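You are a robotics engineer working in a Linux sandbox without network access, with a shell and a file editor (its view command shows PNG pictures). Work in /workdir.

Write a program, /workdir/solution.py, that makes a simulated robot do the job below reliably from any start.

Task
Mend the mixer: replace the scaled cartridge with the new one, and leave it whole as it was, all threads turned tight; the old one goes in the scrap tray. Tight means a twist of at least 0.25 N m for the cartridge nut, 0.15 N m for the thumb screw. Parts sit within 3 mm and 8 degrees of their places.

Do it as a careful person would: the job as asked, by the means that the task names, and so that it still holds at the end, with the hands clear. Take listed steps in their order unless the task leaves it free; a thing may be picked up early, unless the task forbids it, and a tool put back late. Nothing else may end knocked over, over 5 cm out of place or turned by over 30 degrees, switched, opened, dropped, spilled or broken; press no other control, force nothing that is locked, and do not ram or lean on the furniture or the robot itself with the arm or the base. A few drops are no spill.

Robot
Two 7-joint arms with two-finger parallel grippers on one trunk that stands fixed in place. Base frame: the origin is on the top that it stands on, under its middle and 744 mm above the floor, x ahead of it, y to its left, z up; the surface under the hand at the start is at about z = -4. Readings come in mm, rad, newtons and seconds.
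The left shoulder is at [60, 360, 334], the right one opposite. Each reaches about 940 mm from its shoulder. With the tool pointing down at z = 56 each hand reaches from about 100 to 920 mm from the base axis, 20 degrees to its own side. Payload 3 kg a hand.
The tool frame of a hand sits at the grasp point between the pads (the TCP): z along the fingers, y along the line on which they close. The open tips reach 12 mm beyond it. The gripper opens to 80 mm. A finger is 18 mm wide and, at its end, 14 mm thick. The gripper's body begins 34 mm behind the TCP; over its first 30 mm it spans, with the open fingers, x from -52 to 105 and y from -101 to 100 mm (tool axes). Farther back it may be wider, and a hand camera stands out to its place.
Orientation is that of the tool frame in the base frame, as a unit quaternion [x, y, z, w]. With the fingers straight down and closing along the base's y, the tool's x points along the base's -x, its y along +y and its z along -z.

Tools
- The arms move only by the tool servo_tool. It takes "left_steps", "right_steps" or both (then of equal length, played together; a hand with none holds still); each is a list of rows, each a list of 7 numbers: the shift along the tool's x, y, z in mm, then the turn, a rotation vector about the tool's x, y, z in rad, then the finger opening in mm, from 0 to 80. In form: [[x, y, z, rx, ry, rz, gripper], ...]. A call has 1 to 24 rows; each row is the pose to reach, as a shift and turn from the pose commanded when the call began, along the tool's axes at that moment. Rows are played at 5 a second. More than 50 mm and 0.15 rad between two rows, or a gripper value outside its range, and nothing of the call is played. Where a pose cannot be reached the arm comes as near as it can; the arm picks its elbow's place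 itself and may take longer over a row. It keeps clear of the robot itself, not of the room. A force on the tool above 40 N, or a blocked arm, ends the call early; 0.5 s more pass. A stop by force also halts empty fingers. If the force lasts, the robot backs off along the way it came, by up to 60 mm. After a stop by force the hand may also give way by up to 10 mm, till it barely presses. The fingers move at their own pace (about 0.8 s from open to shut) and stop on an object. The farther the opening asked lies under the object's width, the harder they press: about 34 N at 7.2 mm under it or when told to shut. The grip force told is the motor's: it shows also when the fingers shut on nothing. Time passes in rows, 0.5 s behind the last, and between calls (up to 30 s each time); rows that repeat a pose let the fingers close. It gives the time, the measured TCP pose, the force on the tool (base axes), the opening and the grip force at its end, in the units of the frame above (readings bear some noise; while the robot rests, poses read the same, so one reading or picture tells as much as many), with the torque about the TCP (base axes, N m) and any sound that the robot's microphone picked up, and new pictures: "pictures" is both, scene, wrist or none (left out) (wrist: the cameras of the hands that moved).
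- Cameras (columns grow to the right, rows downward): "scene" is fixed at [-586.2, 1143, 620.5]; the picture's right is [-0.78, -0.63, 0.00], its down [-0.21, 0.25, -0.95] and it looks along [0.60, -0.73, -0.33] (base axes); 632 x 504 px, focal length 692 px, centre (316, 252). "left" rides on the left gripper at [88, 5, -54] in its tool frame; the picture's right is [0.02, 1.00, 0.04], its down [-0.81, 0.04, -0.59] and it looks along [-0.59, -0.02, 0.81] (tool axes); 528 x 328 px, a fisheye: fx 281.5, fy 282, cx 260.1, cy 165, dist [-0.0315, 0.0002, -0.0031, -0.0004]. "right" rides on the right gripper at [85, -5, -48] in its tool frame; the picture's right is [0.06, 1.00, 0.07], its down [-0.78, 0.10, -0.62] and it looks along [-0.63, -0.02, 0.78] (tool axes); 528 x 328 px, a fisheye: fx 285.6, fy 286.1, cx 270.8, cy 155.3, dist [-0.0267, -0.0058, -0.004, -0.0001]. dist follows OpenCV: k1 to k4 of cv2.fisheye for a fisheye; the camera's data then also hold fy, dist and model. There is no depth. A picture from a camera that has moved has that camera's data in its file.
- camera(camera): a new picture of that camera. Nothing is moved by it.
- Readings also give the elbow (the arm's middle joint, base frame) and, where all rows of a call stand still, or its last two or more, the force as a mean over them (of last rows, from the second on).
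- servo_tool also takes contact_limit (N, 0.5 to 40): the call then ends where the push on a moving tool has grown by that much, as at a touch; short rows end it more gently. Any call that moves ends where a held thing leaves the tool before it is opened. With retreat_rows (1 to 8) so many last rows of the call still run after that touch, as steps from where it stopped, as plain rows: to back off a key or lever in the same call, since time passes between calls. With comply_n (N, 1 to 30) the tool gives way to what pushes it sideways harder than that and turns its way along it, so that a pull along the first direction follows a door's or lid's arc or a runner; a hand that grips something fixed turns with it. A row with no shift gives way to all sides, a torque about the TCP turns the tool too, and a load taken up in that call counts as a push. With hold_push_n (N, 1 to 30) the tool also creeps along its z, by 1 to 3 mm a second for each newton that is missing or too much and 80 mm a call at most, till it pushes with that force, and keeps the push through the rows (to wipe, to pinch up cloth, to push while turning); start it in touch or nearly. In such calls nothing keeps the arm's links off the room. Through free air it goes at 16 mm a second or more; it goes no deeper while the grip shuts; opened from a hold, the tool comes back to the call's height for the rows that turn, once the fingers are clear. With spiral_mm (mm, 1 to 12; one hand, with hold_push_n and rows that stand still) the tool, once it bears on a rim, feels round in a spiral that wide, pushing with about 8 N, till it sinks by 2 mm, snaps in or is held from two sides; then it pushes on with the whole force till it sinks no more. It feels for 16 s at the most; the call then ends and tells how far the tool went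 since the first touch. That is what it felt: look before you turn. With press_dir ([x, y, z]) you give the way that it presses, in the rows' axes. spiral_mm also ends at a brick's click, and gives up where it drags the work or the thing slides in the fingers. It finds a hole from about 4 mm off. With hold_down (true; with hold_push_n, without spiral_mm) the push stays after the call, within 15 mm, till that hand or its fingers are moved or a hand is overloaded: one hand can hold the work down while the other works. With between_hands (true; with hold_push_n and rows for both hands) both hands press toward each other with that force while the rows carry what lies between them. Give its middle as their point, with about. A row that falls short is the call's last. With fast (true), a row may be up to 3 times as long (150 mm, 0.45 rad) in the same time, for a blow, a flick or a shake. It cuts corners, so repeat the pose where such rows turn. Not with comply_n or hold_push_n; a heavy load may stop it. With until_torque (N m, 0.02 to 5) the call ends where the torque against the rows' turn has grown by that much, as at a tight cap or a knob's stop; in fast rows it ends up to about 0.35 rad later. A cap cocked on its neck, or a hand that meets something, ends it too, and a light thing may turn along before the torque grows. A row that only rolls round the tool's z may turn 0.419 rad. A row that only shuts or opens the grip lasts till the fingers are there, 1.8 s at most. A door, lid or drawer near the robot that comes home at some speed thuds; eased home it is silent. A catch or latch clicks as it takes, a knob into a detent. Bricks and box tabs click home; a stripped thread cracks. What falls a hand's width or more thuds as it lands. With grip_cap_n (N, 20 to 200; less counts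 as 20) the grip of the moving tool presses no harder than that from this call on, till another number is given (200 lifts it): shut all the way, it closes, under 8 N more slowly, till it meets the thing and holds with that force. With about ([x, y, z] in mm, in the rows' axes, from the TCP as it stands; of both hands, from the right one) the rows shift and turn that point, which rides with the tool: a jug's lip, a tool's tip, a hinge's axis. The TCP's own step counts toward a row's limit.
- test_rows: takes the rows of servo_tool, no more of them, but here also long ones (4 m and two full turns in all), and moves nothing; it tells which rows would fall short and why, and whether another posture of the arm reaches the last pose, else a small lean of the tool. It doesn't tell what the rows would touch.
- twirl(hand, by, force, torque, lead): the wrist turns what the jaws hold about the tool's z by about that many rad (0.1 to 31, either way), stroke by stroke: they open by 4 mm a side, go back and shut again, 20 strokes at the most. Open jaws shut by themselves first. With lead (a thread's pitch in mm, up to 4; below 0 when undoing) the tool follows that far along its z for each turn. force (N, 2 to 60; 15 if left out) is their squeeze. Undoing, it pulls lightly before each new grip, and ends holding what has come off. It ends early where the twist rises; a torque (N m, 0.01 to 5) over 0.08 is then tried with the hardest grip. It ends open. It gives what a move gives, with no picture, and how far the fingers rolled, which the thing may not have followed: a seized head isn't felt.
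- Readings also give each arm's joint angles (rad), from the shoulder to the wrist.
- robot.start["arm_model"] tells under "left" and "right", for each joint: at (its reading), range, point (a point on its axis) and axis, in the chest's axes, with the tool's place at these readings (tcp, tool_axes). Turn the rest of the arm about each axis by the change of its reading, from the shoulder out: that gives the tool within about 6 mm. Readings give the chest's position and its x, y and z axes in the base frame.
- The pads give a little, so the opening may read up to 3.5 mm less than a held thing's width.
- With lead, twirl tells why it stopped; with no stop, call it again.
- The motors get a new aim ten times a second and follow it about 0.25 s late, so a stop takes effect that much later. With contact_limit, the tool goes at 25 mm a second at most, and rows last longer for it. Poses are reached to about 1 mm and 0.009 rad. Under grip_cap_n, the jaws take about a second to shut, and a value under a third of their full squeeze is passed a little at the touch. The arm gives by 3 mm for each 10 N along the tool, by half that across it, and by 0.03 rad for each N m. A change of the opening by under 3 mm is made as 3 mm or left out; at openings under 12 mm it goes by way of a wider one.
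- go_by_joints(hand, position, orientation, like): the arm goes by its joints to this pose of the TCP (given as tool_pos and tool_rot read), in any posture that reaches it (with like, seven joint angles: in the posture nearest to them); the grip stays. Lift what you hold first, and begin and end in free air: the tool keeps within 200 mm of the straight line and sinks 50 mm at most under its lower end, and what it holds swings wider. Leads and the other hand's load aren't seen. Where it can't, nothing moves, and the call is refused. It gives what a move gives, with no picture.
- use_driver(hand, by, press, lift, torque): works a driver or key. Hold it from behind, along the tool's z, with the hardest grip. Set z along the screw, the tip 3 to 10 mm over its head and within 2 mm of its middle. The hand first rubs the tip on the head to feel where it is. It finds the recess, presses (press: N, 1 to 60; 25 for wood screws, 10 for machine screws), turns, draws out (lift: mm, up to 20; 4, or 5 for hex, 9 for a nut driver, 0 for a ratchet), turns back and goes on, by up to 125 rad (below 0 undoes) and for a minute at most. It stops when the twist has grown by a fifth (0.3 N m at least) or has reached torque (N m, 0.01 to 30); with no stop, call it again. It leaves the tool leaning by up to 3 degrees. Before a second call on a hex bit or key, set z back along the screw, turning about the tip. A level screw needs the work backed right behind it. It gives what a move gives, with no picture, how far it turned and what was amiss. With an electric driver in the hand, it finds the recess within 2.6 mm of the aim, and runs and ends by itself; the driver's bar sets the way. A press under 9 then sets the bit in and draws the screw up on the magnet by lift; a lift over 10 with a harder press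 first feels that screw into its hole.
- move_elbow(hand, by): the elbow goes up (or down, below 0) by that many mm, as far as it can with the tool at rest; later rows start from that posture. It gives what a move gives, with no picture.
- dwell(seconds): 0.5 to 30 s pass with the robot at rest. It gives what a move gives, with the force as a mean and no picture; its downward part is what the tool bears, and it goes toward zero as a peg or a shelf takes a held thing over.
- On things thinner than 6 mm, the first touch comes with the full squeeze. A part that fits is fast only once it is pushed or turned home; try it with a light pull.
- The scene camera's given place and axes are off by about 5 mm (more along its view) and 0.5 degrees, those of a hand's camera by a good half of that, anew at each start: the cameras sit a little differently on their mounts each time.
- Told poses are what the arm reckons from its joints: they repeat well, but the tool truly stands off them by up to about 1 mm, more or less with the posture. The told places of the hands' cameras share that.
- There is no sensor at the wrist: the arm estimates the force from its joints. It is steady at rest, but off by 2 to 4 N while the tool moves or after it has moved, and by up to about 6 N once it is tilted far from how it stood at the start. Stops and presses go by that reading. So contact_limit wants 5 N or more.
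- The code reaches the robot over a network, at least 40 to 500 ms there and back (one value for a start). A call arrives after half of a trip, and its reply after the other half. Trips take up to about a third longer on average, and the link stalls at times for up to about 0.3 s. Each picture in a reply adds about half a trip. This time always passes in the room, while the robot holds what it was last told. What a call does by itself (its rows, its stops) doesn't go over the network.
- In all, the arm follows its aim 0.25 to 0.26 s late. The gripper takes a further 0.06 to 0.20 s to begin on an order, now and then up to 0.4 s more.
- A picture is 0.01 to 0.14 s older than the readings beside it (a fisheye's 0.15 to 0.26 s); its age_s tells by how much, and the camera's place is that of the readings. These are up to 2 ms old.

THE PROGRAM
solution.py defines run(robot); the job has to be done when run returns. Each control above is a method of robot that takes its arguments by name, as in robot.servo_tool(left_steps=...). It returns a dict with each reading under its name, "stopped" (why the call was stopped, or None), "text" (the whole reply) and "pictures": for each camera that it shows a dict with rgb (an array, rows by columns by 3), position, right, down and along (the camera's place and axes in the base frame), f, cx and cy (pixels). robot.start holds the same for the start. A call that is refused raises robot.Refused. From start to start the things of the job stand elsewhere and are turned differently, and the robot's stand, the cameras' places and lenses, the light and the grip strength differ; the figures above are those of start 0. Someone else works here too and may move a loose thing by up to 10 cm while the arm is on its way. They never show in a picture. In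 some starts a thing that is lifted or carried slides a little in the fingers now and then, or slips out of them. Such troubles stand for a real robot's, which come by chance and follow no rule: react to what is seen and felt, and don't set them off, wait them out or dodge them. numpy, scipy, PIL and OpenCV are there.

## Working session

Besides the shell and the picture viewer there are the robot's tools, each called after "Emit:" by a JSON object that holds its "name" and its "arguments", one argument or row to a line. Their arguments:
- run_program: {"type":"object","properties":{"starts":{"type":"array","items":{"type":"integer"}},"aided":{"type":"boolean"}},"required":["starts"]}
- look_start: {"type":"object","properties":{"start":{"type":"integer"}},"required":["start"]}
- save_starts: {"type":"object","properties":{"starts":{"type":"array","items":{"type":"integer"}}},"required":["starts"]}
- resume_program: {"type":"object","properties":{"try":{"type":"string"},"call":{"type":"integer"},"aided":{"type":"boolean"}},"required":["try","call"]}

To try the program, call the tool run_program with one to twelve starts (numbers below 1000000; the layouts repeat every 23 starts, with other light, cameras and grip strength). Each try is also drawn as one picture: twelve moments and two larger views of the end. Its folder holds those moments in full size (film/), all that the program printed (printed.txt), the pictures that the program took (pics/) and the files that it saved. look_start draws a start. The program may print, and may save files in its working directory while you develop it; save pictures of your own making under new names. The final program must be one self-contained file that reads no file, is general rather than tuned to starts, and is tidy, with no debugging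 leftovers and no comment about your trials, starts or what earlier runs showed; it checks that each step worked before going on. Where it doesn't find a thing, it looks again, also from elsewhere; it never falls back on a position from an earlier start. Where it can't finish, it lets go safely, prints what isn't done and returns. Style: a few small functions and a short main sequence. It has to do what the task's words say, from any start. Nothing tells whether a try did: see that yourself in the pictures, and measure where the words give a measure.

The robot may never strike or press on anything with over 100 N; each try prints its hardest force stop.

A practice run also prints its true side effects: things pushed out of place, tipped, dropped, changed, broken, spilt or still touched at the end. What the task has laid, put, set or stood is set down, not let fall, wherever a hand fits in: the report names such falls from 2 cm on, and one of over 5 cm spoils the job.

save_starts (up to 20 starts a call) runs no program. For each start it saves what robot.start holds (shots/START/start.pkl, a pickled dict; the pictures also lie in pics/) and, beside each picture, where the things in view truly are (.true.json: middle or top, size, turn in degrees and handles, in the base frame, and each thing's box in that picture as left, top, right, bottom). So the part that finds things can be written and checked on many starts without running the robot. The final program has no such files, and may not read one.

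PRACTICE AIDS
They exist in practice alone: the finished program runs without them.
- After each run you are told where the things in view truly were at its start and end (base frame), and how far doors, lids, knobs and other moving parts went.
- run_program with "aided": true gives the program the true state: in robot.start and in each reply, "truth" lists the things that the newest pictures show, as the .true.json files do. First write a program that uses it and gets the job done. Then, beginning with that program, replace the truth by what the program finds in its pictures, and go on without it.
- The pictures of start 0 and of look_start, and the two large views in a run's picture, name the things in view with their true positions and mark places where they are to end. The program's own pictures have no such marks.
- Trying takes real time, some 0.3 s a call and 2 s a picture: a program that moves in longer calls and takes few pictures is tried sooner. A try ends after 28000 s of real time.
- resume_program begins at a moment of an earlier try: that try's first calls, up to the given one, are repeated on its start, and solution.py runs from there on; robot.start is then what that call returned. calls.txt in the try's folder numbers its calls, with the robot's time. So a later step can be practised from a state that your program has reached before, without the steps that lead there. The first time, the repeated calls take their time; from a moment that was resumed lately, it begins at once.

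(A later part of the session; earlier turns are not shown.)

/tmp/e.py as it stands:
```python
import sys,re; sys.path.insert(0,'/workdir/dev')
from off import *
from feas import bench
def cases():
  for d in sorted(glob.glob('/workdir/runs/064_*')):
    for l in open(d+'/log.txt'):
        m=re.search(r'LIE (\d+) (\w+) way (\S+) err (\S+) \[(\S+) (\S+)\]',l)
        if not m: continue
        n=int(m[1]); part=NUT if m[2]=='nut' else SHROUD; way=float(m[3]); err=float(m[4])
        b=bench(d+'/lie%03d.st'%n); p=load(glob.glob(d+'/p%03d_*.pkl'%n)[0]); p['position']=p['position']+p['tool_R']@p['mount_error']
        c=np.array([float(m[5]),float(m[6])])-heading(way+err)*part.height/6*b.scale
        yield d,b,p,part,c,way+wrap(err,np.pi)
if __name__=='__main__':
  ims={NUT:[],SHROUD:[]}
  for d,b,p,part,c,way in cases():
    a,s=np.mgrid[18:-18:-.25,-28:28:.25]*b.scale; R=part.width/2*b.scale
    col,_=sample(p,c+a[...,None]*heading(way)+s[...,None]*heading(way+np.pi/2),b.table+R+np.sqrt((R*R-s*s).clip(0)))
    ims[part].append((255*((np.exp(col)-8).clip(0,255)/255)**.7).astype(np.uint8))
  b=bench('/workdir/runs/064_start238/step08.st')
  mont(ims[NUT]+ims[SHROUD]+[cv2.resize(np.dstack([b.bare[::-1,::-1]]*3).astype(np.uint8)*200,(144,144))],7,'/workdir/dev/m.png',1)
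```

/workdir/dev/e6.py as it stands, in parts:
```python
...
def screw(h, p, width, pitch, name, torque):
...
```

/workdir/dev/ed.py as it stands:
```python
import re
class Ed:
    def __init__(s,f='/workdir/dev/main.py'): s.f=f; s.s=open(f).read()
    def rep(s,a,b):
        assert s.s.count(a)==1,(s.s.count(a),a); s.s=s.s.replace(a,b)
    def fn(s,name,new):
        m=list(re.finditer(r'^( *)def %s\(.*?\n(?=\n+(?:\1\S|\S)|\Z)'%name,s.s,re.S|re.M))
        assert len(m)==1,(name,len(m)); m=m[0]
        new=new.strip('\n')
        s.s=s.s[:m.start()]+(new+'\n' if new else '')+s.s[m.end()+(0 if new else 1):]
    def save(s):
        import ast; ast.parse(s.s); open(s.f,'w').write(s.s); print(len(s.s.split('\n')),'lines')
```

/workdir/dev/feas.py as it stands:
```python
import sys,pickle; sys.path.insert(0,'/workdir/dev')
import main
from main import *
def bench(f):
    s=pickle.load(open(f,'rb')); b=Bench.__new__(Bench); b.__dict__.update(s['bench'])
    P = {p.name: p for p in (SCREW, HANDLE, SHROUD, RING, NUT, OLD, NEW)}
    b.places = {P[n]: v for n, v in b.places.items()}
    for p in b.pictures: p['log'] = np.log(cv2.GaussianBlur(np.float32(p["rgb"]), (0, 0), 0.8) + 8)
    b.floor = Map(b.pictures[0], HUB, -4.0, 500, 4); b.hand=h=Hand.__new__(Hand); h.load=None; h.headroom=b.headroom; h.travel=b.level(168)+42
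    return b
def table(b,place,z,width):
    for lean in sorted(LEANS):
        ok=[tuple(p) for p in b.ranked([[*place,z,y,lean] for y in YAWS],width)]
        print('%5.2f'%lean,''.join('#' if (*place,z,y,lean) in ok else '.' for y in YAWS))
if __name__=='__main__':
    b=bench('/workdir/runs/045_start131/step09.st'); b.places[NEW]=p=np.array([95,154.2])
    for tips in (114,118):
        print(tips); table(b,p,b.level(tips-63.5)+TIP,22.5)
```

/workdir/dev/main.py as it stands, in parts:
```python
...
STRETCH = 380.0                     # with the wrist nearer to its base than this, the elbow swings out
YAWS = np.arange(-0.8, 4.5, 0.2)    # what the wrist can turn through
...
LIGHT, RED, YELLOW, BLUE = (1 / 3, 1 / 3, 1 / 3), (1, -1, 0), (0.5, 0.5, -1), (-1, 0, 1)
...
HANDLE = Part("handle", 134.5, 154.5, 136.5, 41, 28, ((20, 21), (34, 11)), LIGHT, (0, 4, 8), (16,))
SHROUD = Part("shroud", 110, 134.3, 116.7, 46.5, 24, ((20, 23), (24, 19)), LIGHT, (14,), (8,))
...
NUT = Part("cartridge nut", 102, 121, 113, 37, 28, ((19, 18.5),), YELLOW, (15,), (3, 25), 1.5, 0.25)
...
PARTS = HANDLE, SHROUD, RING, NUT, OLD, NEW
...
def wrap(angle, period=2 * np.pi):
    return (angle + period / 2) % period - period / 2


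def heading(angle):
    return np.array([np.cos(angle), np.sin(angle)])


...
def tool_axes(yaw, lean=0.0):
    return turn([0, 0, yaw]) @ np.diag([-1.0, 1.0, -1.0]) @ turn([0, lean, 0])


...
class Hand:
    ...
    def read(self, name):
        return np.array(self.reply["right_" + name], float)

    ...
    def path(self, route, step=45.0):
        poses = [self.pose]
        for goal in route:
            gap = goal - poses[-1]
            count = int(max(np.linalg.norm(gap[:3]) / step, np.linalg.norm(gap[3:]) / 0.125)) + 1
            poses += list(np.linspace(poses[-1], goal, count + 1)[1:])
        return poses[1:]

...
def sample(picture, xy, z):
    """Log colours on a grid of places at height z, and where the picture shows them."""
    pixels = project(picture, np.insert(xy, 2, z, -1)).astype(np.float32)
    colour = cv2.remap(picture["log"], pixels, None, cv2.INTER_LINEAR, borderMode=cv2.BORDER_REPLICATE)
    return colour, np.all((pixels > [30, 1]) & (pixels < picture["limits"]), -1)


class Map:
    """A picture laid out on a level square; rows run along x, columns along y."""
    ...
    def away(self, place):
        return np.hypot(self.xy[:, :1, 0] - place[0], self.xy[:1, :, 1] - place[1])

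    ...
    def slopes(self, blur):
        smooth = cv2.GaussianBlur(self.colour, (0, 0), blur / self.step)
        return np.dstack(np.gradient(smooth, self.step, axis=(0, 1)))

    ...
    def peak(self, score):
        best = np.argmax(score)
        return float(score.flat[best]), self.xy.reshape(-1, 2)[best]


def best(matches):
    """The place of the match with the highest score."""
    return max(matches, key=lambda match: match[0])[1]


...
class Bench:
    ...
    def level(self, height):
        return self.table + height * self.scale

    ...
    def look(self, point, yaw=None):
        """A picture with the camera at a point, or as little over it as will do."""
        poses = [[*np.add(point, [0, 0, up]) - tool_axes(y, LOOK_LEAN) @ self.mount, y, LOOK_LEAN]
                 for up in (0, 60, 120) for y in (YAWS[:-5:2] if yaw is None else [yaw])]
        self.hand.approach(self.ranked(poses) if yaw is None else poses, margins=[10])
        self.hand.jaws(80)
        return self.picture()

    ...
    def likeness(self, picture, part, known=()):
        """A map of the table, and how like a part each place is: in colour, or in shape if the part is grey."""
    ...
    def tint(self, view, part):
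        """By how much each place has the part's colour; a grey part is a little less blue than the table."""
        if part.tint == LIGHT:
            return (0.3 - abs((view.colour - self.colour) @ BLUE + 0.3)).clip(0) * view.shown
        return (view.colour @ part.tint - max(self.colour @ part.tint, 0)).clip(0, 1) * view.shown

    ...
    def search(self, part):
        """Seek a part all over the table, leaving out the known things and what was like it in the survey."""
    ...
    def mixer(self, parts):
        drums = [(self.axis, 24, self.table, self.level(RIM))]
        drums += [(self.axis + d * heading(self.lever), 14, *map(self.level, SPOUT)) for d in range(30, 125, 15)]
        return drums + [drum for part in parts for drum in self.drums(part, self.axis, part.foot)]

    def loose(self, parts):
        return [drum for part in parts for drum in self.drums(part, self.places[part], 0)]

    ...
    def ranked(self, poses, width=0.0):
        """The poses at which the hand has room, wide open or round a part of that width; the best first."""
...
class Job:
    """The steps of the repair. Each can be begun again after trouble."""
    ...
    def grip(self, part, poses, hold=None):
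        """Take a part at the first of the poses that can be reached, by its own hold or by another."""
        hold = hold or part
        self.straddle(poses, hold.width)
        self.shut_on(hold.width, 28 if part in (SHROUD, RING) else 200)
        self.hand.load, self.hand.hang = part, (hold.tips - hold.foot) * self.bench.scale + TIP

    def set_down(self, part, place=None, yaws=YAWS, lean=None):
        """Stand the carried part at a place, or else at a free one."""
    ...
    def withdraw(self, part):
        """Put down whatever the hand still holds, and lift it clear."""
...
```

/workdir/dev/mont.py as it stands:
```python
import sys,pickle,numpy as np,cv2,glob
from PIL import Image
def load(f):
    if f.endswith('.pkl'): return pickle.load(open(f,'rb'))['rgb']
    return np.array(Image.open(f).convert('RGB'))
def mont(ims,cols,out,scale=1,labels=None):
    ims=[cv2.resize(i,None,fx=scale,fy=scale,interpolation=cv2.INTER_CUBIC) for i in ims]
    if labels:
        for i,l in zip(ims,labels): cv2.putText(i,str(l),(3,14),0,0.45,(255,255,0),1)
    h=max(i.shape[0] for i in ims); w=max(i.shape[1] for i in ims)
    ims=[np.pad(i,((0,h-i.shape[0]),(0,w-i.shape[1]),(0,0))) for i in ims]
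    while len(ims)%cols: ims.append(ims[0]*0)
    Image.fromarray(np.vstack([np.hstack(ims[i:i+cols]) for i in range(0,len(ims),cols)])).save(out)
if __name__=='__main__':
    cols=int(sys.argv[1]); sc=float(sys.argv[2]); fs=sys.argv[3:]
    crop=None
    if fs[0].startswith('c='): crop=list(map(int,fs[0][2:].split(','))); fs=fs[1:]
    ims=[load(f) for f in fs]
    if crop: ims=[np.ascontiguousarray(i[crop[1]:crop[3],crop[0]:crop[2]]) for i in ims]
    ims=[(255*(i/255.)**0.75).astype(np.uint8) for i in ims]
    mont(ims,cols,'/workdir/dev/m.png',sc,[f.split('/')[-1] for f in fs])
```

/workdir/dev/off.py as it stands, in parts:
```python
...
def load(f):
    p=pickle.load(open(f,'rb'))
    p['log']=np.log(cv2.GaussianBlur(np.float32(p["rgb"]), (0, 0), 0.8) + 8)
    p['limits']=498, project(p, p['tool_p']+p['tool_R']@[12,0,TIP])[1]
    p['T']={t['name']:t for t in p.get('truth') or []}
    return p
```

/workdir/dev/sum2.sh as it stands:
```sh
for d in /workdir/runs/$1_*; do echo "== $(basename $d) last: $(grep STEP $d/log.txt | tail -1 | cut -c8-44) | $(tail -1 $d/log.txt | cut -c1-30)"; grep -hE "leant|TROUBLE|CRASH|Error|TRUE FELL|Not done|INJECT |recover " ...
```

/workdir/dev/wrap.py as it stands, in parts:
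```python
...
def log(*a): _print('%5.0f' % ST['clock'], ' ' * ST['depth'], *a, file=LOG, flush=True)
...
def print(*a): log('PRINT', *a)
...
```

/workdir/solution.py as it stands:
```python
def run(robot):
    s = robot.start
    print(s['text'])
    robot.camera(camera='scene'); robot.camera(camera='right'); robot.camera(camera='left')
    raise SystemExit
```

```bash
cd /workdir; cat dev/off.py | head -40; cat > /tmp/e2.py <<'E'
exec(open('/tmp/e.py').read().split("if __name__")[0])
for d,b,p,part,c,way in cases():
    R=part.width/2*b.scale
    if part is NUT:
        out=[]
        for w in (way,way+np.pi):
            a,s=np.mgrid[2:7:1.,-14:14:.5]*b.scale
            col,_=sample(p,c+a[...,None]*heading(w)+s[...,None]*heading(w+np.pi/2),b.table+R+np.sqrt((R*R-s*s).clip(0)))
            g=col.mean((0,2)); out.append(abs(g-ndimage.gaussian_filter1d(g,4)).mean()*100)
            col,_=sample(p,c+a[...,None]*heading(w)+s[...,None]*heading(w+np.pi/2),b.table+1.85*R)
            g=col.mean((0,2)); out.append(abs(np.diff(g,2)).mean()*100)
        print('nut',np.round(out,2),round(out[0]/out[2],1),round(out[1]/out[3],1))
    else:
        a,s=np.mgrid[-19:19.1:1.,-12:12:1.]*b.scale
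        col,_=sample(p,c+a[...,None]*heading(way)+s[...,None]*heading(way+np.pi/2),b.table+R+np.sqrt((R*R-s*s).clip(0)))
        g=np.linalg.norm(np.diff(col,axis=0),axis=-1).mean(1)
        print('shr',' '.join('%2d'%x for x in g*100))
E
python3 /tmp/e2.py | sort
```

```text
import sys,pickle,glob,time; sys.path.insert(0,'/workdir/dev')
from main import *
from mont import mont
np.set_printoptions(precision=2,suppress=True,linewidth=200)
def load(f):
    p=pickle.load(open(f,'rb'))
    p['log']=np.log(cv2.GaussianBlur(np.float32(p["rgb"]), (0, 0), 0.8) + 8)
    p['limits']=498, project(p, p['tool_p']+p['tool_R']@[12,0,TIP])[1]
    p['T']={t['name']:t for t in p.get('truth') or []}
    return p
nut [10.06  6.16  4.77  1.34] 2.1 4.6
nut [14.12  7.67  6.49  1.93] 2.2 4.0
nut [17.09 11.46  6.53  2.19] 2.6 5.2
nut [17.86 10.12  7.2   1.94] 2.5 5.2
nut [19.47 11.54  6.31  1.93] 3.1 6.0
nut [2.78 1.74 1.57 0.95] 1.8 1.8
nut [2.95 1.98 1.41 0.45] 2.1 4.4
nut [20.92 13.26  8.46  2.09] 2.5 6.3
nut [22.7  12.81  6.02  1.73] 3.8 7.4
nut [23.25 12.69  5.17  1.45] 4.5 8.8
nut [3.75 2.16 1.76 0.56] 2.1 3.8
nut [6.29 4.57 5.17 1.54] 1.2 3.0
nut [7.2  4.93 4.91 1.88] 1.5 2.6
nut [9.3  6.76 5.72 1.96] 1.6 3.5
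shr  1  1  1  2  2  3  3  2  1 23 32  8  2  2  2  2  3  3  2  1  1  1  1  1  1  1  1  1  0  3 19 28 12 60 49  4 10 10
shr  1  2  2  3  2  3  3  3  3  2 15 22  5  2  1  1  1  2  1  1  1  2  1  1  2  2  1  1  1  1  3  9 27 14 41 48  7  8
shr  2  1  2  2  3  3  4  3  2 12 25  7  2  3  2  2  2  2  2  2  1  1  1  1  1  2  1  2  2  2  8 27 11 47 47  5  9  9
shr  2  2  2  2  1  2  3  5  5 26 74 15  2  1  2  2  3  2  2  3  2  3  3  3  3  2  2  2  3  2 12 59 26 14 47  9  4  6
shr  2  2  2  3  3  3  4  2  2  7 31 13  1  1  1  2  2  3  3  2  1  1  1  1  1  2  1  1  2  2  5 23 20 31 57 11  8  9
shr  2  2  3  2  3  3  2  2  7 39 18  4  2  4  5  4  2  2  2  3  2  2  2  2  2  3  3  3  3  2  2 11 26  9 56 43 10  9
shr  2  2  3  3  2  2  3  3  6 37 14  4  3  3  3  3  3  3  2  3  2  3  3  3  2  2  2  2  2  2  3 17 26  5 39 57  6 12
shr  2  3  3  2  3  4  3  4  2 16 23  8  1  2  2  1  1  1  1  1  1  1  1  1  1  0  1  1  1  2 26 28 26 71 12  9  9  7
shr  2  3  3  3  3  5  5  4  5 28 21  4  3  3  3  3  3  3  2  3  2  2  2  2  2  3  3  4  4  3  9 36 13 26 52 12 18 13
shr  3  3  2  2  3  3  3  3  3 41 20  4  2  3  2  3  2  2  3  2  2  3  2  2  2  1  2  3  3  3  2 13 30  4 17 72  8 10
shr  3  3  3  3  3  4  4  5  3 10 27 10  4  2  3  3  2  3  3  3  2  2  3  3  2  3  3  3  3  5  3 20 27 10 50 12 12 13
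shr  3  3  3  3  4  4  5  3  4  7 23  7  4  4  3  3  4  3  4  4  3  4  4  4  4  5  5  4  6  5  3 29 29  4 18 12  5  4
shr  3  3  5  5  6  7  7  6  7 35 24  3  2  2  2  2  3  2  2  3  2  2  3  2  3  3  3  2  3  3 30 59  6 35  7  4  5  4
shr  4  3  3  2  2  4  4  3  4 31 23  3  1  1  1  1  1  1  1  2  1  1  1  1  1  1  1  1  2  6 33 17 46 66  3  9 10  8
shr 14 15 13 10  6  5  7  7  7 15 77 11  2  2  2  1  1  1  1  1  1  1  1  1  1  1  1  1  1  2 11 21 48 10 35  4  5  8
```

```bash
cd /workdir; cat > /tmp/e2.py <<'E'
exec(open('/tmp/e.py').read().split("if __name__")[0])
for d,b,p,part,c,way in cases():
    v=Map(p,c,b.level(0.93*part.width),25,0.5)
    e=np.linalg.norm(v.slopes(0.3),axis=-1); out=[]
    L=abs(cv2.Laplacian(v.colour.mean(-1),-1,ksize=3))
    for E in (e,L):
      for f,r in ((0.4,.35),(0.4,.45),(.35,.5),(0.5,0.5)):
        s=[E[v.away(c+k*f*part.height*heading(way))<r*part.height].mean() for k in (1,-1)]; out.append(s[0]/s[1])
      al,ac=(v.xy-c)@heading(way),abs((v.xy-c)@heading(way+np.pi/2))
      m=(ac<12)&(abs(al)<0.75*part.height)
      out.append(E[m&(al>0)].mean()/E[m&(al<0)].mean())
    print(part.name[-4:],np.round(out,2))
E
python3 /tmp/e2.py | sort
```

```text
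 nut [0.81 0.87 0.9  0.93 1.03 1.07 1.05 1.13 1.1  1.46]
 nut [1.17 1.3  1.25 1.43 1.37 2.32 2.28 2.   2.3  2.29]
 nut [1.2  1.21 1.2  1.27 1.25 1.68 1.65 1.54 1.6  1.71]
 nut [1.28 1.25 1.28 1.28 1.4  2.01 2.   1.93 1.97 2.48]
 nut [1.36 1.39 1.3  1.48 1.36 2.39 2.29 1.92 2.3  2.14]
 nut [1.52 1.47 1.4  1.62 1.5  3.34 2.71 2.25 2.7  2.77]
 nut [1.55 1.43 1.33 1.45 1.42 4.02 2.87 2.14 2.83 2.6 ]
 nut [1.94 1.99 1.75 2.11 1.88 3.74 3.45 2.74 3.73 3.33]
 nut [2.   1.88 1.66 2.02 1.77 3.24 2.63 2.1  2.77 2.49]
 nut [2.05 2.02 1.77 2.06 1.97 3.85 3.31 2.58 3.58 3.52]
 nut [2.08 2.17 1.91 2.3  2.07 2.94 2.86 2.4  3.06 2.82]
 nut [2.09 2.15 1.9  2.31 2.14 2.75 2.66 2.27 2.97 3.01]
 nut [2.28 2.05 1.72 2.22 2.   4.11 3.14 2.26 3.53 3.24]
 nut [2.38 2.11 1.76 2.31 2.02 4.15 3.31 2.38 3.65 3.4 ]
roud [0.93 1.12 1.15 1.3  1.18 0.99 1.14 1.17 1.28 1.18]
roud [0.94 0.86 0.85 0.86 0.89 1.29 1.24 1.19 1.28 1.25]
roud [0.95 1.12 1.15 1.32 1.18 0.97 1.16 1.17 1.32 1.21]
roud [0.95 1.14 1.18 1.33 1.21 1.13 1.31 1.33 1.45 1.38]
roud [1.22 1.35 1.35 1.58 1.4  1.26 1.4  1.38 1.54 1.46]
roud [1.34 1.33 1.28 1.44 1.34 1.41 1.39 1.34 1.49 1.41]
roud [1.42 1.5  1.46 1.73 1.53 1.49 1.58 1.56 1.76 1.68]
roud [1.55 1.63 1.54 1.9  1.7  1.51 1.64 1.58 1.85 1.77]
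roud [1.58 1.53 1.44 1.64 1.55 1.5  1.48 1.43 1.56 1.51]
roud [1.64 1.55 1.45 1.65 1.57 1.52 1.5  1.44 1.63 1.58]
roud [1.69 1.73 1.68 2.03 1.76 1.75 1.77 1.74 1.91 1.81]
roud [1.77 1.69 1.56 1.74 1.55 1.91 1.78 1.64 1.82 1.62]
roud [1.87 1.8  1.73 1.91 1.83 2.24 2.09 1.92 2.1  1.98]
roud [1.96 1.54 1.35 1.58 1.38 1.99 1.67 1.47 1.72 1.47]
roud [2.17 2.07 1.95 2.27 2.08 2.43 2.28 2.16 2.37 2.27]
```

```bash
cd /workdir; cp dev/main.py dev/main_v8.py; cat dev/feas.py | head -30; cat > /tmp/p.py <<'E'
import sys; sys.path.insert(0,'/workdir/dev')
from ed import Ed
e=Ed()
e.fn('find_lying','''
    def find_lying(self, part):
        """Find the place two thirds up a part that lies on its side; give the direction of its top."""
        place, steps = self.places[part], part.shape[:2]
        picture = self.look((*place, self.level(150 + part.height)))
        view = Map(picture, place, self.level(steps[0][1]), 90, 1)
        grid, matches = np.mgrid[-75:76, -75:76].transpose(1, 2, 0) / self.scale, []
        for way in np.radians(np.arange(0, 360, 3)):
            along, across = grid @ heading(way) + part.height / 2, abs(grid @ heading(way + np.pi / 2))
            shape = np.any([(along > 0) & (along < top) & (across < radius) for top, radius in steps], 0)
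            border = ndimage.binary_dilation(shape, iterations=7) & ~shape & (along < 65)
            score, place = view.peak(cv2.filter2D(self.tint(view, part), -1, shape / shape.sum() - border / border.sum()))
            matches.append((score, (place, way)))
        place, way = best(matches)
        if part in (NUT, SHROUD):       # the top end has more edges: flutes or a chamfer
            view, half = Map(picture, place, self.level(0.93 * part.width), 25, 0.5), part.height / 2
            edges = abs(cv2.Laplacian(view.colour.mean(-1), -1, ksize=3))
            way = max(way, way + np.pi, key=lambda end: edges[view.away(place + half * heading(end)) < half].mean())
        self.places[part] = place + part.height / 6 * self.scale * heading(way)
        return way
''')
e.save()
E
python3 /tmp/p.py
cat > /tmp/e3.py <<'E'
exec(open('/tmp/e.py').read().split("if __name__")[0])
for d,b,p,part,c,way in cases():
    b.look=lambda *a:p; b.places[part]=c+5
    w=b.find_lying(part); print(part.name[-4:],'%.2f'%wrap(w-way),b.places[part]-c,end=' | ')
ims=[]
for f in sorted(glob.glob('/workdir/runs/06[24]_*/search*_shroud.st')):
    d=f.rsplit('/',1)[0]; n=int(re.search(r'search(\d+)',f)[1]); b=bench(f); part=SHROUD
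    ps=[load(glob.glob(d+'/p%03d_*.pkl'%k)[0]) for k in range(n+1,n+5)]
    T=[p['T']['tap shroud'] for p in ps if 'tap shroud' in p['T']]
    if not T: continue
    t=np.array(T[0]['centre'][:2]); print('\n',d[-8:],n,t,T[0]['tilt'],end=' ')
    known=b.mixer(PARTS)+b.loose(set(b.places)-{part})
    for p,before in zip(ps,b.pictures):
        p['position']=p['position']+p['tool_R']@p['mount_error']
        v,s0=b.likeness(p,part,known); vb,sb=b.likeness(before,part)
        s0-=ndimage.maximum_filter(sb,7).clip(0)
        g=lambda v: ndimage.gaussian_filter(b.tint(v,part),6/v.step)
        s=g(v)-ndimage.maximum_filter(g(vb),7).clip(0)
        near=v.away(t)<35
        print('[rc %.2f/%.2f  g %.2f/%.2f]'%(s0[near].max(),s0[~near].max(),s[near].max(),s[~near].max()),end=' ')
E
python3 /tmp/e3.py
```

```text
import sys,pickle; sys.path.insert(0,'/workdir/dev')
import main
from main import *
def bench(f):
    s=pickle.load(open(f,'rb')); b=Bench.__new__(Bench); b.__dict__.update(s['bench'])
    P = {p.name: p for p in (SCREW, HANDLE, SHROUD, RING, NUT, OLD, NEW)}
    b.places = {P[n]: v for n, v in b.places.items()}
    for p in b.pictures: p['log'] = np.log(cv2.GaussianBlur(np.float32(p["rgb"]), (0, 0), 0.8) + 8)
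    b.floor = Map(b.pictures[0], HUB, -4.0, 500, 4); b.hand=h=Hand.__new__(Hand); h.load=None; h.headroom=b.headroom; h.travel=b.level(168)+42
    return b
def table(b,place,z,width):
    for lean in sorted(LEANS):
        ok=[tuple(p) for p in b.ranked([[*place,z,y,lean] for y in YAWS],width)]
        print('%5.2f'%lean,''.join('#' if (*place,z,y,lean) in ok else '.' for y in YAWS))
if __name__=='__main__':
    b=bench('/workdir/runs/045_start131/step09.st'); b.places[NEW]=p=np.array([95,154.2])
    for tips in (114,118):
        print(tips); table(b,p,b.level(tips-63.5)+TIP,22.5)
856 lines
 nut -0.00 [0.93 2.86] | roud 0.00 [3.71 2.  ] | roud 0.00 [ 0.8  -3.76] | roud -0.00 [ 0.8  -3.76] |  nut -0.00 [2.01 2.23] |  nut 0.01 [-2.01  2.23] |  nut 0.01 [-2.01  2.23] |  nut -0.01 [ 0.17 -3.23] |  nut -0.01 [-0.51 -3.19] | roud -0.05 [ 2.43 -4.34] | roud -0.05 [ 2.43 -4.34] | roud -0.00 [ 3.43 -2.34] |  nut 0.00 [2.82 1.26] |  nut 0.00 [2.82 1.26] |  nut -0.00 [2.5  1.81] | roud 0.01 [ 3.31 -2.15] | roud -0.00 [ 2.93 -2.64] | roud -0.06 [ 1.79 -3.79] |  nut 0.01 [-2.05  2.27] |  nut -0.00 [1.53 2.65] |  nut 0.05 [1.39 2.72] | roud 0.00 [ 1.01 -3.78] | roud -0.00 [ 2.3  -3.16] | roud -0.00 [ 2.3  -3.16] |  nut 0.00 [-1.11 -2.89] |  nut 0.00 [-0.48 -3.06] | roud 0.00 [-3.88  0.82] | roud -0.00 [-3.62 -1.61] | roud -0.00 [ 1.21 -3.96] | 
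 start264 14 [319.  36.] 0 [rc 0.34/-0.00  g 0.20/0.02] [rc 0.65/-0.00  g 0.17/0.02] [rc 0.45/-0.00  g 0.18/0.03] [rc 0.19/-0.00  g 0.18/0.05] 
 start271 20 [276. -24.] 34 [rc -0.00/-0.00  g 0.26/0.03] [rc 0.08/-0.00  g 0.23/0.04] [rc 0.21/-0.00  g 0.24/0.03] [rc -0.00/-0.00  g 0.25/0.03] 
 start271 25 [250.  21.] 32 [rc -0.00/0.02  g 0.24/0.05] [rc -0.00/-0.00  g 0.21/0.02] [rc -0.00/-0.00  g 0.20/0.02] [rc -0.00/0.01  g 0.22/0.03] 
 start271 32 [250.  21.] 32 [rc -0.00/0.03  g 0.24/0.04] [rc -0.00/-0.00  g 0.22/0.02] [rc -0.00/-0.00  g 0.21/0.02] [rc -0.00/-0.00  g 0.22/0.02] 
 start271 38 [210.  48.] 90 [rc -0.00/0.04  g 0.24/0.02] [rc -0.00/-0.00  g 0.24/0.02] [rc -0.00/-0.00  g 0.25/0.02] [rc -0.00/0.02  g 0.26/0.04] 
 start271 45 [210.  48.] 90 [rc -0.00/0.04  g 0.25/0.02] [rc -0.00/-0.00  g 0.24/0.02] [rc -0.00/-0.00  g 0.25/0.03] [rc -0.00/-0.00  g 0.25/0.02] 
 start238 12 [ 334. -113.] 90 [rc -0.09/-0.00  g 0.24/0.18] [rc -0.09/-0.00  g 0.24/0.06] [rc -0.00/-0.00  g 0.24/0.02] [rc -0.00/-0.00  g 0.23/0.04] 
 start257 18 [356.  50.] 90 [rc -0.12/-0.00  g 0.22/0.06] [rc -0.04/-0.00  g 0.21/0.06] [rc -0.07/-0.00  g 0.22/0.06] [rc -0.00/-0.00  g 0.22/0.02] 
 start264 16 [365.  12.] 90 [rc -0.07/-0.00  g 0.21/0.02] [rc -0.05/0.01  g 0.19/0.02] [rc -0.00/-0.00  g 0.17/0.02] [rc -0.00/-0.00  g 0.20/0.09] 
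 start271 16 [352. -94.] 90 [rc -0.04/0.03  g 0.27/0.07] [rc -0.09/-0.00  g 0.26/0.05] [rc -0.00/-0.00  g 0.26/0.08] [rc -0.00/-0.00  g 0.28/0.10] 
 start273 13 [401. 217.] 90 [rc -0.10/-0.00  g 0.25/0.02] [rc -0.00/-0.00  g 0.00/0.04] [rc -0.00/-0.00  g 0.02/0.02] [rc -0.00/-0.00  g 0.00/0.04] 
```

```bash
cd /workdir; cat > /tmp/p.py <<'E'
import sys; sys.path.insert(0,'/workdir/dev')
from ed import Ed
e=Ed()
e.rep('''how like a part each place is: in colour, or in shape if the part is grey."""''','''how like a part each place is: in colour, or for the handle like its screw."""''')
e.rep('''        if part.tint == LIGHT:
            return view, round_contrast''','''        if part is HANDLE:
            return view, round_contrast''')
e.rep('''        wound = np.any(abs(self.read("joint angles")[[2, 4]]) > [0.9, 1.8])
        plan = (self.held or not wound) and self.plan(poses, over, margins)
        if len(poses) and not (plan or self.held):
''','''        upper_arm, _, forearm, wrist = self.read("joint angles")[2:6]
        wound = abs(forearm) > 1.8 or wrist < -0.1 or (abs(upper_arm) > 0.9 and not self.held)
        plan = not wound and self.plan(poses, over, margins)
        if len(poses) and not plan:
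''')
e.rep('''                    if min(stretch) < min(STRETCH, stretch[0], stretch[-1]) - 40:
''','''                    ahead = max(step[0] - 400 * tool_axes(*step[3:])[0, 2] for step in path)
                    if min(stretch) < min(STRETCH, stretch[0], stretch[-1]) - 40 or ahead > self.wall - 60:
''')
e.rep('''        self.headroom = None ''','''        self.wall = np.inf      # the x at which the table ends
        self.headroom = None ''')
e.rep('''        self.colour = np.median(''','''        self.hand.wall = floor.xy[self.bare, 0].max()
        self.colour = np.median(''')
e.save()
E
python3 /tmp/p.py
cat > /tmp/w.py <<'E'
import sys; sys.path.insert(0,'/workdir/dev')
from off import *
from feas import bench
for f in sorted(glob.glob('/workdir/runs/0[56][562]_*/step02.st')):
    b=bench(f); print(f.split('/')[3][4:],int(b.axis[0]),int(b.floor.xy[b.bare,0].max()-b.axis[0]),end=' | ')
E
python3 /tmp/w.py
```

```text
860 lines
start207 140 475 | start211 148 491 | start223 177 486 | start228 131 484 | start231 163 468 | start232 175 472 | start233 153 474 | start235 141 454 | start236 201 430 | start237 167 468 | start238 168 451 | start239 173 458 | start240 190 457 | start242 202 437 | start250 145 486 | start252 176 495 | start122 167 472 | start128 175 464 | start130 186 461 | start136 130 489 | start143 142 453 | start201 186 489 | start204 144 495 | start206 176 499 | start209 175 468 | start215 168 471 | start219 202 433 | start221 135 480 | start257 148 483 | start260 167 468 | start263 190 453 | start264 149 502 | start265 202 437 | start266 175 480 | start267 135 476 | start269 177 482 | start271 168 447 | start272 172 455 | start273 145 490 | start275 177 510 | 
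```

```bash
cd /workdir; cat > dev/x9.py <<'E'

import time
_rng = np.random.default_rng(int(time.time() * 1e6) % 2 ** 31)
_take = Job.take_off
def take_off(job, part):
    _take(job, part)
    hand, b = job.hand, job.bench
    if part is not NUT or ST.get('tipped'): return
    ST['tipped'] = True
    for part in (NUT, SHROUD):
      try:
        job.grip(part, b.ranked([[*b.places[part], b.level(24), y, 0.97] for y in YAWS], part.width))
        hand.hang = part.width / 2 * b.scale + 1
        job.set_down(part, yaws=_rng.choice(YAWS, 14), lean=-0.45); log('INJECT lay', part.name, '%.2f' % wrap(hand.pose[3] + np.pi))
      except Trouble: job.withdraw(part)
Job.take_off = take_off
def tell(*a): pass
E
cat dev/main.py dev/wrap.py dev/x9.py > solution.py
```

```text
(no output)
```

Emit:
{"name": "run_program", "arguments": {
  "starts": [238,257,271,219,242,264,273,239],
  "aided": true
}}

```text
start 238: the program ran to its end; ended at 1078 s after 807 calls; force stops 1, the hardest at 40 N; side effects: none; picture: runs/066_start238/film.png
truly, at the start (base frame, mm): new cartridge middle [219.0, 264.0, 40.0], turned -146.0 degrees; mixer handle middle [137.0, 132.0, 137.0], turned -102.0 degrees; tap shroud middle [168.0, 125.0, 115.0], turned -102.0 degrees; thumb screw middle [168.0, 125.0, 147.0], turned -147.0 degrees; scrap top [157.0, -104.0, 3.0], turned -89.0 degrees; leaflet middle [489.0, 303.0, 125.0], turned -106.0 degrees; screw rest middle [205.0, 411.0, 23.0], turned -103.0 degrees
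truly, at the end (base frame, mm): new cartridge middle [168.0, 125.0, 101.0], turned -102.0 degrees; mixer handle middle [137.0, 132.0, 138.0], turned -103.0 degrees; tap shroud middle [168.0, 125.0, 116.0], turned -150.0 degrees; thumb screw middle [168.0, 125.0, 146.0], turned -68.0 degrees; scaled cartridge middle [157.0, -102.0, 44.0], turned -22.0 degrees; scrap top [157.0, -104.0, 3.0], turned -89.0 degrees; scrap tray middle [157.0, -104.0, 13.0], turned -89.0 degrees

start 257: the program ran to its end; ended at 1160 s after 999 calls; force stops 0; side effects: none; picture: runs/066_start257/film.png
truly, at the start (base frame, mm): new cartridge middle [210.0, 326.0, 35.0], turned -53.0 degrees; mixer handle middle [115.0, 209.0, 139.0], turned -85.0 degrees; tap shroud middle [149.0, 212.0, 116.0], turned -85.0 degrees; thumb screw middle [149.0, 212.0, 150.0], turned 82.0 degrees; scrap top [188.0, 10.0, -5.0], turned -92.0 degrees; leaflet middle [433.0, 516.0, 123.0], turned -78.0 degrees; screw rest middle [137.0, 461.0, 1.0], turned 123.0 degrees
truly, at the end (base frame, mm): new cartridge middle [149.0, 213.0, 100.0], turned 94.0 degrees; mixer handle middle [114.0, 209.0, 140.0], turned -85.0 degrees; tap shroud middle [149.0, 212.0, 117.0], turned -122.0 degrees; thumb screw middle [149.0, 212.0, 149.0], turned 84.0 degrees; scaled cartridge middle [189.0, 9.0, 39.0], turned -95.0 degrees; scrap top [188.0, 10.0, -5.0], turned -92.0 degrees; scrap tray middle [188.0, 10.0, 7.0], turned -92.0 degrees

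start 271: the program ran to its end; ended at 1701 s after 1125 calls; force stops 0; side effects: none; picture: runs/066_start271/film.png
truly, at the start (base frame, mm): new cartridge middle [287.0, 307.0, 32.0], turned 17.0 degrees; mixer handle middle [136.0, 147.0, 131.0], turned -100.0 degrees; tap shroud middle [168.0, 141.0, 108.0], turned -100.0 degrees; thumb screw middle [168.0, 141.0, 140.0], turned 60.0 degrees; scrap top [162.0, -74.0, -6.0], turned -85.0 degrees; leaflet middle [517.0, 324.0, 127.0], turned -94.0 degrees; screw rest middle [246.0, 452.0, 0.0], turned -149.0 degrees
truly, at the end (base frame, mm):

start 219: the program ran to its end; ended at 1313 s after 912 calls; force stops 0; side effects: none; picture: runs/066_start219/film.png
truly, at the start (base frame, mm): new cartridge middle [315.0, 112.0, 41.0], turned -82.0 degrees; mixer handle middle [168.0, 124.0, 152.0], turned -104.0 degrees; tap shroud middle [203.0, 116.0, 126.0], turned -104.0 degrees; thumb screw middle [203.0, 116.0, 161.0], turned -104.0 degrees; scrap top [168.0, -102.0, -1.0], turned -105.0 degrees; screw rest middle [326.0, 451.0, 22.0], turned -122.0 degrees; leaflet middle [531.0, 282.0, 132.0], turned -100.0 degrees
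truly, at the end (base frame, mm): new cartridge middle [203.0, 116.0, 110.0], turned -104.0 degrees; mixer handle middle [168.0, 125.0, 152.0], turned -104.0 degrees; tap shroud middle [203.0, 116.0, 127.0], turned -153.0 degrees; thumb screw middle [203.0, 116.0, 161.0], turned 92.0 degrees; scaled cartridge middle [167.0, -103.0, 45.0], turned -24.0 degrees; scrap top [168.0, -102.0, -1.0], turned -105.0 degrees; scrap tray middle [168.0, -102.0, 10.0], turned -105.0 degrees

start 242: the program ran to its end; ended at 3928 s after 2626 calls; force stops 1, the hardest at 40 N; side effects: none; picture: runs/066_start242/film.png
truly, at the start (base frame, mm): new cartridge middle [315.0, 112.0, 41.0], turned -82.0 degrees; mixer handle middle [168.0, 124.0, 152.0], turned -104.0 degrees; tap shroud middle [203.0, 116.0, 126.0], turned -104.0 degrees; thumb screw middle [203.0, 116.0, 161.0], turned -104.0 degrees; scrap top [168.0, -102.0, -1.0], turned -105.0 degrees; leaflet middle [531.0, 282.0, 132.0], turned -100.0 degrees; screw rest middle [326.0, 451.0, 22.0], turned -122.0 degrees
truly, at the end (base frame, mm): new cartridge middle [203.0, 116.0, 110.0], turned 77.0 degrees; limiter ring middle [203.0, 117.0, 130.0], turned -103.0 degrees; mixer handle middle [314.0, -51.0, 6.0], turned -104.0 degrees; cartridge nut middle [203.0, 116.0, 115.0], turned 53.0 degrees; tap shroud middle [454.0, -71.0, 20.0], turned 111.0 degrees; thumb screw middle [349.0, -60.0, 16.0], turned -21.0 degrees; scaled cartridge middle [168.0, -106.0, 45.0], turned -24.0 degrees; scrap top [168.0, -102.0, -1.0], turned -105.0 degrees; scrap tray middle [168.0, -102.0, 10.0], turned -105.0 degrees; leaflet middle [531.0, 282.0, 132.0], turned -100.0 degrees

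start 264: the program ran to its end; ended at 1182 s after 910 calls; force stops 0; side effects: none; picture: runs/066_start264/film.png
truly, at the start (base frame, mm): new cartridge middle [338.0, 270.0, 33.0], turned -133.0 degrees; mixer handle middle [116.0, 191.0, 132.0], turned -84.0 degrees; tap shroud middle [149.0, 194.0, 110.0], turned -84.0 degrees; scrap top [207.0, -19.0, -5.0], turned -103.0 degrees; leaflet middle [387.0, 569.0, 135.0], turned -79.0 degrees
truly, at the end (base frame, mm): new cartridge middle [149.0, 194.0, 95.0], turned -84.0 degrees; mixer handle middle [116.0, 191.0, 133.0], turned -84.0 degrees; tap shroud middle [149.0, 194.0, 111.0], turned -34.0 degrees; thumb screw middle [149.0, 194.0, 142.0], turned -11.0 degrees; scaled cartridge middle [207.0, -22.0, 37.0], turned -26.0 degrees; scrap tray middle [207.0, -19.0, 5.0], turned -103.0 degrees

start 273: the program ran to its end; ended at 1356 s after 886 calls; force stops 0; side effects: none; picture: runs/066_start273/film.png
truly, at the start (base frame, mm): new cartridge middle [244.0, 287.0, 40.0], turned -7.0 degrees; mixer handle middle [113.0, 187.0, 139.0], turned -86.0 degrees; tap shroud middle [146.0, 190.0, 117.0], turned -86.0 degrees; thumb screw middle [146.0, 190.0, 149.0], turned -167.0 degrees; scrap top [190.0, -47.0, 2.0], turned -95.0 degrees; leaflet middle [334.0, 594.0, 123.0], turned -88.0 degrees
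truly, at the end (base frame, mm): new cartridge middle [145.0, 190.0, 102.0], turned -86.0 degrees; mixer handle middle [112.0, 187.0, 140.0], turned -86.0 degrees; tap shroud middle [146.0, 190.0, 118.0], turned -130.0 degrees; thumb screw middle [146.0, 190.0, 149.0], turned 117.0 degrees; scaled cartridge middle [189.0, -51.0, 44.0], turned 52.0 degrees; scrap top [190.0, -46.0, 2.0], turned -95.0 degrees; scrap tray middle [190.0, -46.0, 13.0], turned -95.0 degrees

start 239: the program ran to its end; ended at 3085 s after 2368 calls; force stops 0; side effects: none; picture: runs/066_start239/film.png
truly, at the start (base frame, mm): new cartridge middle [149.0, 230.0, 36.0], turned -137.0 degrees; mixer handle middle [141.0, 92.0, 131.0], turned -90.0 degrees; tap shroud middle [173.0, 92.0, 110.0], turned -90.0 degrees; thumb screw middle [173.0, 92.0, 142.0], turned 39.0 degrees; scrap top [203.0, -118.0, -1.0], turned -103.0 degrees; leaflet middle [420.0, 367.0, 117.0], turned -109.0 degrees; screw rest middle [207.0, 318.0, 19.0], turned 164.0 degrees
truly, at the end (base frame, mm): new cartridge middle [173.0, 93.0, 96.0], turned 90.0 degrees; limiter ring middle [476.0, -50.0, -1.0], turned -91.0 degrees; mixer handle middle [333.0, 28.0, 4.0], turned -90.0 degrees; cartridge nut middle [392.0, -168.0, 13.0], turned 58.0 degrees; tap shroud middle [372.0, -66.0, 6.0], turned -79.0 degrees; thumb screw middle [365.0, 28.0, 13.0], turned 137.0 degrees; scaled cartridge middle [206.0, -118.0, 39.0], turned 1.0 degrees; scrap top [203.0, -118.0, -1.0], turned -103.0 degrees; scrap tray middle [203.0, -118.0, 10.0], turned -103.0 degrees
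```

```bash
cd /workdir; N=9 bash dev/sum2.sh 066; for s in 242 239; do echo; grep -A14 -m1 "stand_up" runs/066_start$s/log.txt | cut -c1-150; grep -E "find_lying|stand_up" runs/066_start$s/log.txt | awk '{printf "%s %s; ", $1,$4}'; done
```

```text
== 066_start219 last: STEP 16 scrap scaled cartridge call 9 |  1313  END
 410 INJECT lay cartridge nut 1.06
 448 INJECT lay shroud -2.74
 535 approach SLIP [326.5 27.3 99.2 0.80 -0.36] open 0.0  <new cartridge>
 579  = new cartridge [336.0, 65.0, 41.0] yaw -86.0 tilt 0 [-5.0, 87.0]
 672  = cartridge nut [420.0, -305.0, 16.0] yaw 151.0 tilt 90 [-13.0, 44.0]
 1006  = shroud [462.0, -82.0, 21.0] yaw 113.0 tilt 90 [-5.0, 46.0]
== 066_start238 last: STEP 16 scrap scaled cartridge call 8 |  1078  END
 354 INJECT lay cartridge nut -1.14
 386 INJECT lay shroud 0.26
 558  = cartridge nut [431.0, -151.0, 17.0] yaw -155.0 tilt 90 [-4.0, 39.0]
 820  = shroud [366.0, -238.0, 22.0] yaw -65.0 tilt 90 [-6.0, 50.0]
== 066_start239 last: STEP 11 withdraw cartridge nut call 2 |  3085  END
 401 INJECT lay cartridge nut 0.45
 418 straddle the fingers met something [372.7 -67.5 28.2 1.80 0.95] open 60.0 
 636  = cartridge nut [376.0, -180.0, 13.0] yaw -64.0 tilt 90 [-12.0, 38.0]
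 729  = cartridge nut [392.0, -170.0, 13.0] yaw 59.0 tilt 90 [-11.0, 37.0]
 823  = cartridge nut [394.0, -175.0, 13.0] yaw -67.0 tilt 90 [-9.0, 35.0]
 930  = cartridge nut [392.0, -168.0, 13.0] yaw 113.0 tilt 90 [-9.0, 35.0]
 1020  = cartridge nut [391.0, -166.0, 13.0] yaw 59.0 tilt 90 [-9.0, 35.0]
 1069 fetch it cannot be taken up [391.7 -167.8 64.2 0.40 0.00] open 50.7  <cartridge nut>
 1118  = cartridge nut [391.0, -166.0, 13.0] yaw -68.0 tilt 90 [-10.0, 36.0]
== 066_start242 last: STEP 14 withdraw shroud call 2624 |  3928  END
 476 INJECT lay cartridge nut 1.06
 525 INJECT lay shroud 2.34
 759  = cartridge nut [428.0, -311.0, 16.0] yaw 151.0 tilt 90 [-8.0, 39.0]
 1085  = shroud [460.0, -82.0, 21.0] yaw 40.0 tilt 90 [-10.0, 51.0]
 1204  = shroud [453.0, -67.0, 21.0] yaw -66.0 tilt 90 [-8.0, 49.0]
 1326  = shroud [453.0, -71.0, 21.0] yaw 114.0 tilt 90 [-9.0, 50.0]
 1433  = shroud [450.0, -70.0, 21.0] yaw 58.0 tilt 90 [-9.0, 50.0]
 1550  = shroud [453.0, -68.0, 21.0] yaw -66.0 tilt 90 [-7.0, 48.0]
 1610 fetch it cannot be taken up [452.8 -71.8 72.1 0.40 -0.00] open 65.2  <shroud>
== 066_start257 last: STEP 16 scrap scaled cartridge call 9 |  1160  END
 405 INJECT lay cartridge nut -2.35
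 430 approach SLIP [359.5 39.7 39.9 2.25 -0.26] open 19.9 
 433 lower SLIP [359.3 40.4 26.7 2.26 -0.26] open 0.0  <cartridge nut>
 471  = cartridge nut [479.0, 69.0, 10.0] yaw 137.0 tilt 90 [-11.0, 32.0]
== 066_start264 last: STEP 16 scrap scaled cartridge call 9 |  1182  END
 397 INJECT lay cartridge nut 0.86
 435 INJECT lay shroud -0.74
 566  = cartridge nut [351.0, -105.0, 10.0] yaw 139.0 tilt 90 [-16.0, 35.0]
 664  = cartridge nut [372.0, -172.0, 0.0] yaw 57.0 tilt 0 [-9.0, 9.0]
 931  = shroud [372.0, 24.0, 14.0] yaw 47.0 tilt 90 [-11.0, 39.0]
== 066_start271 last: STEP 14 withdraw shroud call 1123 |  1701  END
 291 approach SLIP [344.5 -104.2 25.9 2.00 -0.00] open 12.2  <shroud>
 344  = shroud [336.0, -83.0, 2.0] yaw -98.0 tilt 0 [-10.0, 13.0]
 504 INJECT lay cartridge nut 2.54
 511 approach no way to reach it [300.8 19.6 330.3 2.00 -0.00] open 60.5 
 676  = cartridge nut [455.0, -144.0, 9.0] yaw -124.0 tilt 90 [-17.0, 35.0]
 781  = cartridge nut [444.0, -138.0, 9.0] yaw 112.0 tilt 90 [-17.0, 34.0]
 899  = cartridge nut [442.0, -134.0, 9.0] yaw -66.0 tilt 90 [-16.0, 33.0]
 1000  = cartridge nut [438.0, -146.0, 9.0] yaw -121.0 tilt 90 [-11.0, 29.0]
 1045 approach SLIP [443.0 -138.3 35.8 1.42 -0.00] open 0.0  <cartridge nut>
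== 066_start273 last: STEP 16 scrap scaled cartridge call 8 |  1356  END
 456 INJECT lay cartridge nut -2.54
 509 INJECT lay shroud 0.26
 677  = cartridge nut [476.0, 150.0, 16.0] yaw -55.0 tilt 90 [-7.0, 40.0]
 793  = cartridge nut [438.0, 217.0, 7.0] yaw 68.0 tilt 0 [-2.0, 16.0]
 1084  = shroud [340.0, 188.0, 9.0] yaw -130.0 tilt 0 [-2.0, 21.0]

  779    stand_up cartridge nut
  783     find_lying -> 1.05 
  825      lower -> 1.30 
  829    find cartridge nut, [432.0 -296.0], 16.00
  829      unwind 
  843      -> ([432.9 -297.5], {}) 
  843      TRUE [433.0, -297.0, 6.0] yaw 3.0 tilt 0 err [-0.12 -0.50]
  850       ELBOW [45.9, -425.3, 654.0] [0.667, -0.379, -0.538, 2.749, -0.284, 0.738, -1.632]
  870   lower -> 0.18 
  881    lower -> 4.83 
  882   feel -> 4.83 
  882  STEP 11 tighten cartridge nut call 527
  906   twist 0.03 yaw 0.05 z 131.4 grip 43
  922   twist 0.01 yaw 0.05 z 130.5 grip 44
  937   twist 0.03 yaw 0.05 z 129.4 grip 44
779 nut; 783 1.05; 1112 ; 1117 5.39; 1230 ; 1235 0.37; 1353 ; 1357 3.51; 1457 ; 1461 5.71; 1576 ; 1580 0.37; 1699 ; 1703 3.51; 1806 ; 1810 5.76; 1924 ; 1928 0.37; 2044 ; 2049 3.51; 2148 ; 2152 5.71; 2268 ; 2273 0.37; 2391 ; 2395 3.51; 2494 ; 2499 5.71; 2614 ; 2618 0.37; 2736 ; 2740 3.51; 2843 ; 2847 5.81; 2961 ; 2966 6.65; 3084 ; 3088 3.51; 3188 ; 3192 5.76; 3308 ; 3312 0.37; 3432 ; 3436 3.51; 3536 ; 3540 5.71; 3655 ; 3660 0.37; 3780 ; 3785 6.75; 3892 ; 3896 5.81; 
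  654    stand_up cartridge nut
  658     find_lying -> 0.47 
  682      lower -> -0.68 
  686    find cartridge nut, [392.0 -168.0], 13.41
  701      TRUE [392.0, -170.0, 13.0] yaw 59.0 tilt 90 err None
  701    search cartridge nut
  729      FELL found [394.5 -175.0]
  729      TRUE FELL cartridge nut [392.0, -170.0, 13.0] yaw 59.0 tilt 90 [-11.0, 37.0]
  729    find cartridge nut, [394.5 -175.0], 13.41
  748      TRUE [392.0, -170.0, 13.0] yaw 59.0 tilt 90 err None
  748    stand_up cartridge nut
  752     find_lying -> 5.76 
  774      lower -> -0.28 
  778    find cartridge nut, [392.0 -168.0], 13.41
  794      TRUE [394.0, -175.0, 13.0] yaw -67.0 tilt 90 err None
654 nut; 658 0.47; 748 nut; 752 5.76; 841 nut; 845 0.37; 948 nut; 952 3.51; 1039 nut; 1042 5.76; 1136 nut; 1140 0.37; 1241 nut; 1244 0.42; 1345 nut; 1348 0.37; 1449 nut; 1453 3.56; 1538 nut; 1542 5.76; 1642 nut; 1645 0.42; 1747 nut; 1751 0.37; 1851 nut; 1854 0.42; 1955 nut; 1958 0.37; 2059 nut; 2063 0.42; 2165 nut; 2168 3.51; 2255 nut; 2259 5.76; 2352 nut; 2355 0.42; 2458 nut; 2461 3.56; 2550 nut; 2554 5.76; 2653 nut; 2656 0.37; 2758 nut; 2762 3.51; 2848 nut; 2852 5.76; 2949 nut; 2952 0.37; 3053 nut; 3056 3.51; 
```

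```bash
cd /workdir; cat > /tmp/e4.py <<'E'
import sys,re; sys.path.insert(0,'/workdir/dev')
from off import *
from feas import bench
ims=[]
for s,part,nm in (('242',SHROUD,'tap shroud'),('239',NUT,'cartridge nut'),('271',NUT,'cartridge nut')):
    d='/workdir/runs/066_start'+s; b=bench(d+'/step10.st'); k=0
    fs=sorted(glob.glob(d+'/p*_again.pkl')); ns=[int(f.split('/p')[-1][:3]) for f in fs]
    for f,n in zip(fs,ns):
        if not(n-3 in ns and n-4 not in ns): continue
        p=load(f); t=p['T'].get(nm)
        if not t or t['tilt']<80: continue
        p['position']=p['position']+p['tool_R']@p['mount_error']
        if np.linalg.norm(p['position'][:2]-t['centre'][:2])>30: continue
        b.look=lambda *a:p; b.places[part]=p['position'][:2]
        way=b.find_lying(part); c=b.places[part]-part.height/6*b.scale*heading(way)
        v=Map(p,c,b.level(.93*part.width),36,0.3); im=(255*((np.exp(v.colour)-8).clip(0,255)/255)**.7).astype(np.uint8).copy()
        cv2.arrowedLine(im,(120,120),tuple(int(120+40*x) for x in heading(way)[::-1]),(255,0,0),1)
        ims.append(im); print(s,n,'%.2f'%way,c-t['centre'][:2],p['position']-t['centre']); k+=1
        if k==5: break
mont(ims,5,'/workdir/dev/m.png',1)
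E
python3 /tmp/e4.py
```

```text
242 34 5.39 [ 1.23 -2.17] [ -0.77  -6.17 161.12]
242 45 0.37 [ 0.95 -0.88] [  2.95  -8.88 161.31]
242 56 3.51 [3.75 1.52] [  0.75  -9.48 160.9 ]
242 67 5.71 [ 0.6  -1.73] [  8.6   -1.73 161.42]
242 78 0.37 [ 0.73 -0.78] [  2.73  -9.78 161.3 ]
239 21 0.47 [0.43 0.23] [ -3.57   4.23 142.8 ]
239 32 5.76 [-0.07  0.93] [  1.93  -6.07 142.1 ]
239 43 0.37 [0.54 0.03] [ -3.46   4.03 142.8 ]
239 54 3.51 [ 0.33 -0.17] [ -4.67   2.83 142.39]
239 65 5.76 [0.33 0.13] [  0.33  -5.87 142.2 ]
271 25 5.71 [ 0.4  -0.58] [  1.4    1.42 145.41]
271 36 0.37 [0.3  0.02] [ -1.7    4.02 145.62]
271 47 3.56 [-0.2   0.02] [ -2.2    4.02 145.61]
271 58 5.76 [0.6  0.62] [  1.6    2.62 145.11]
```

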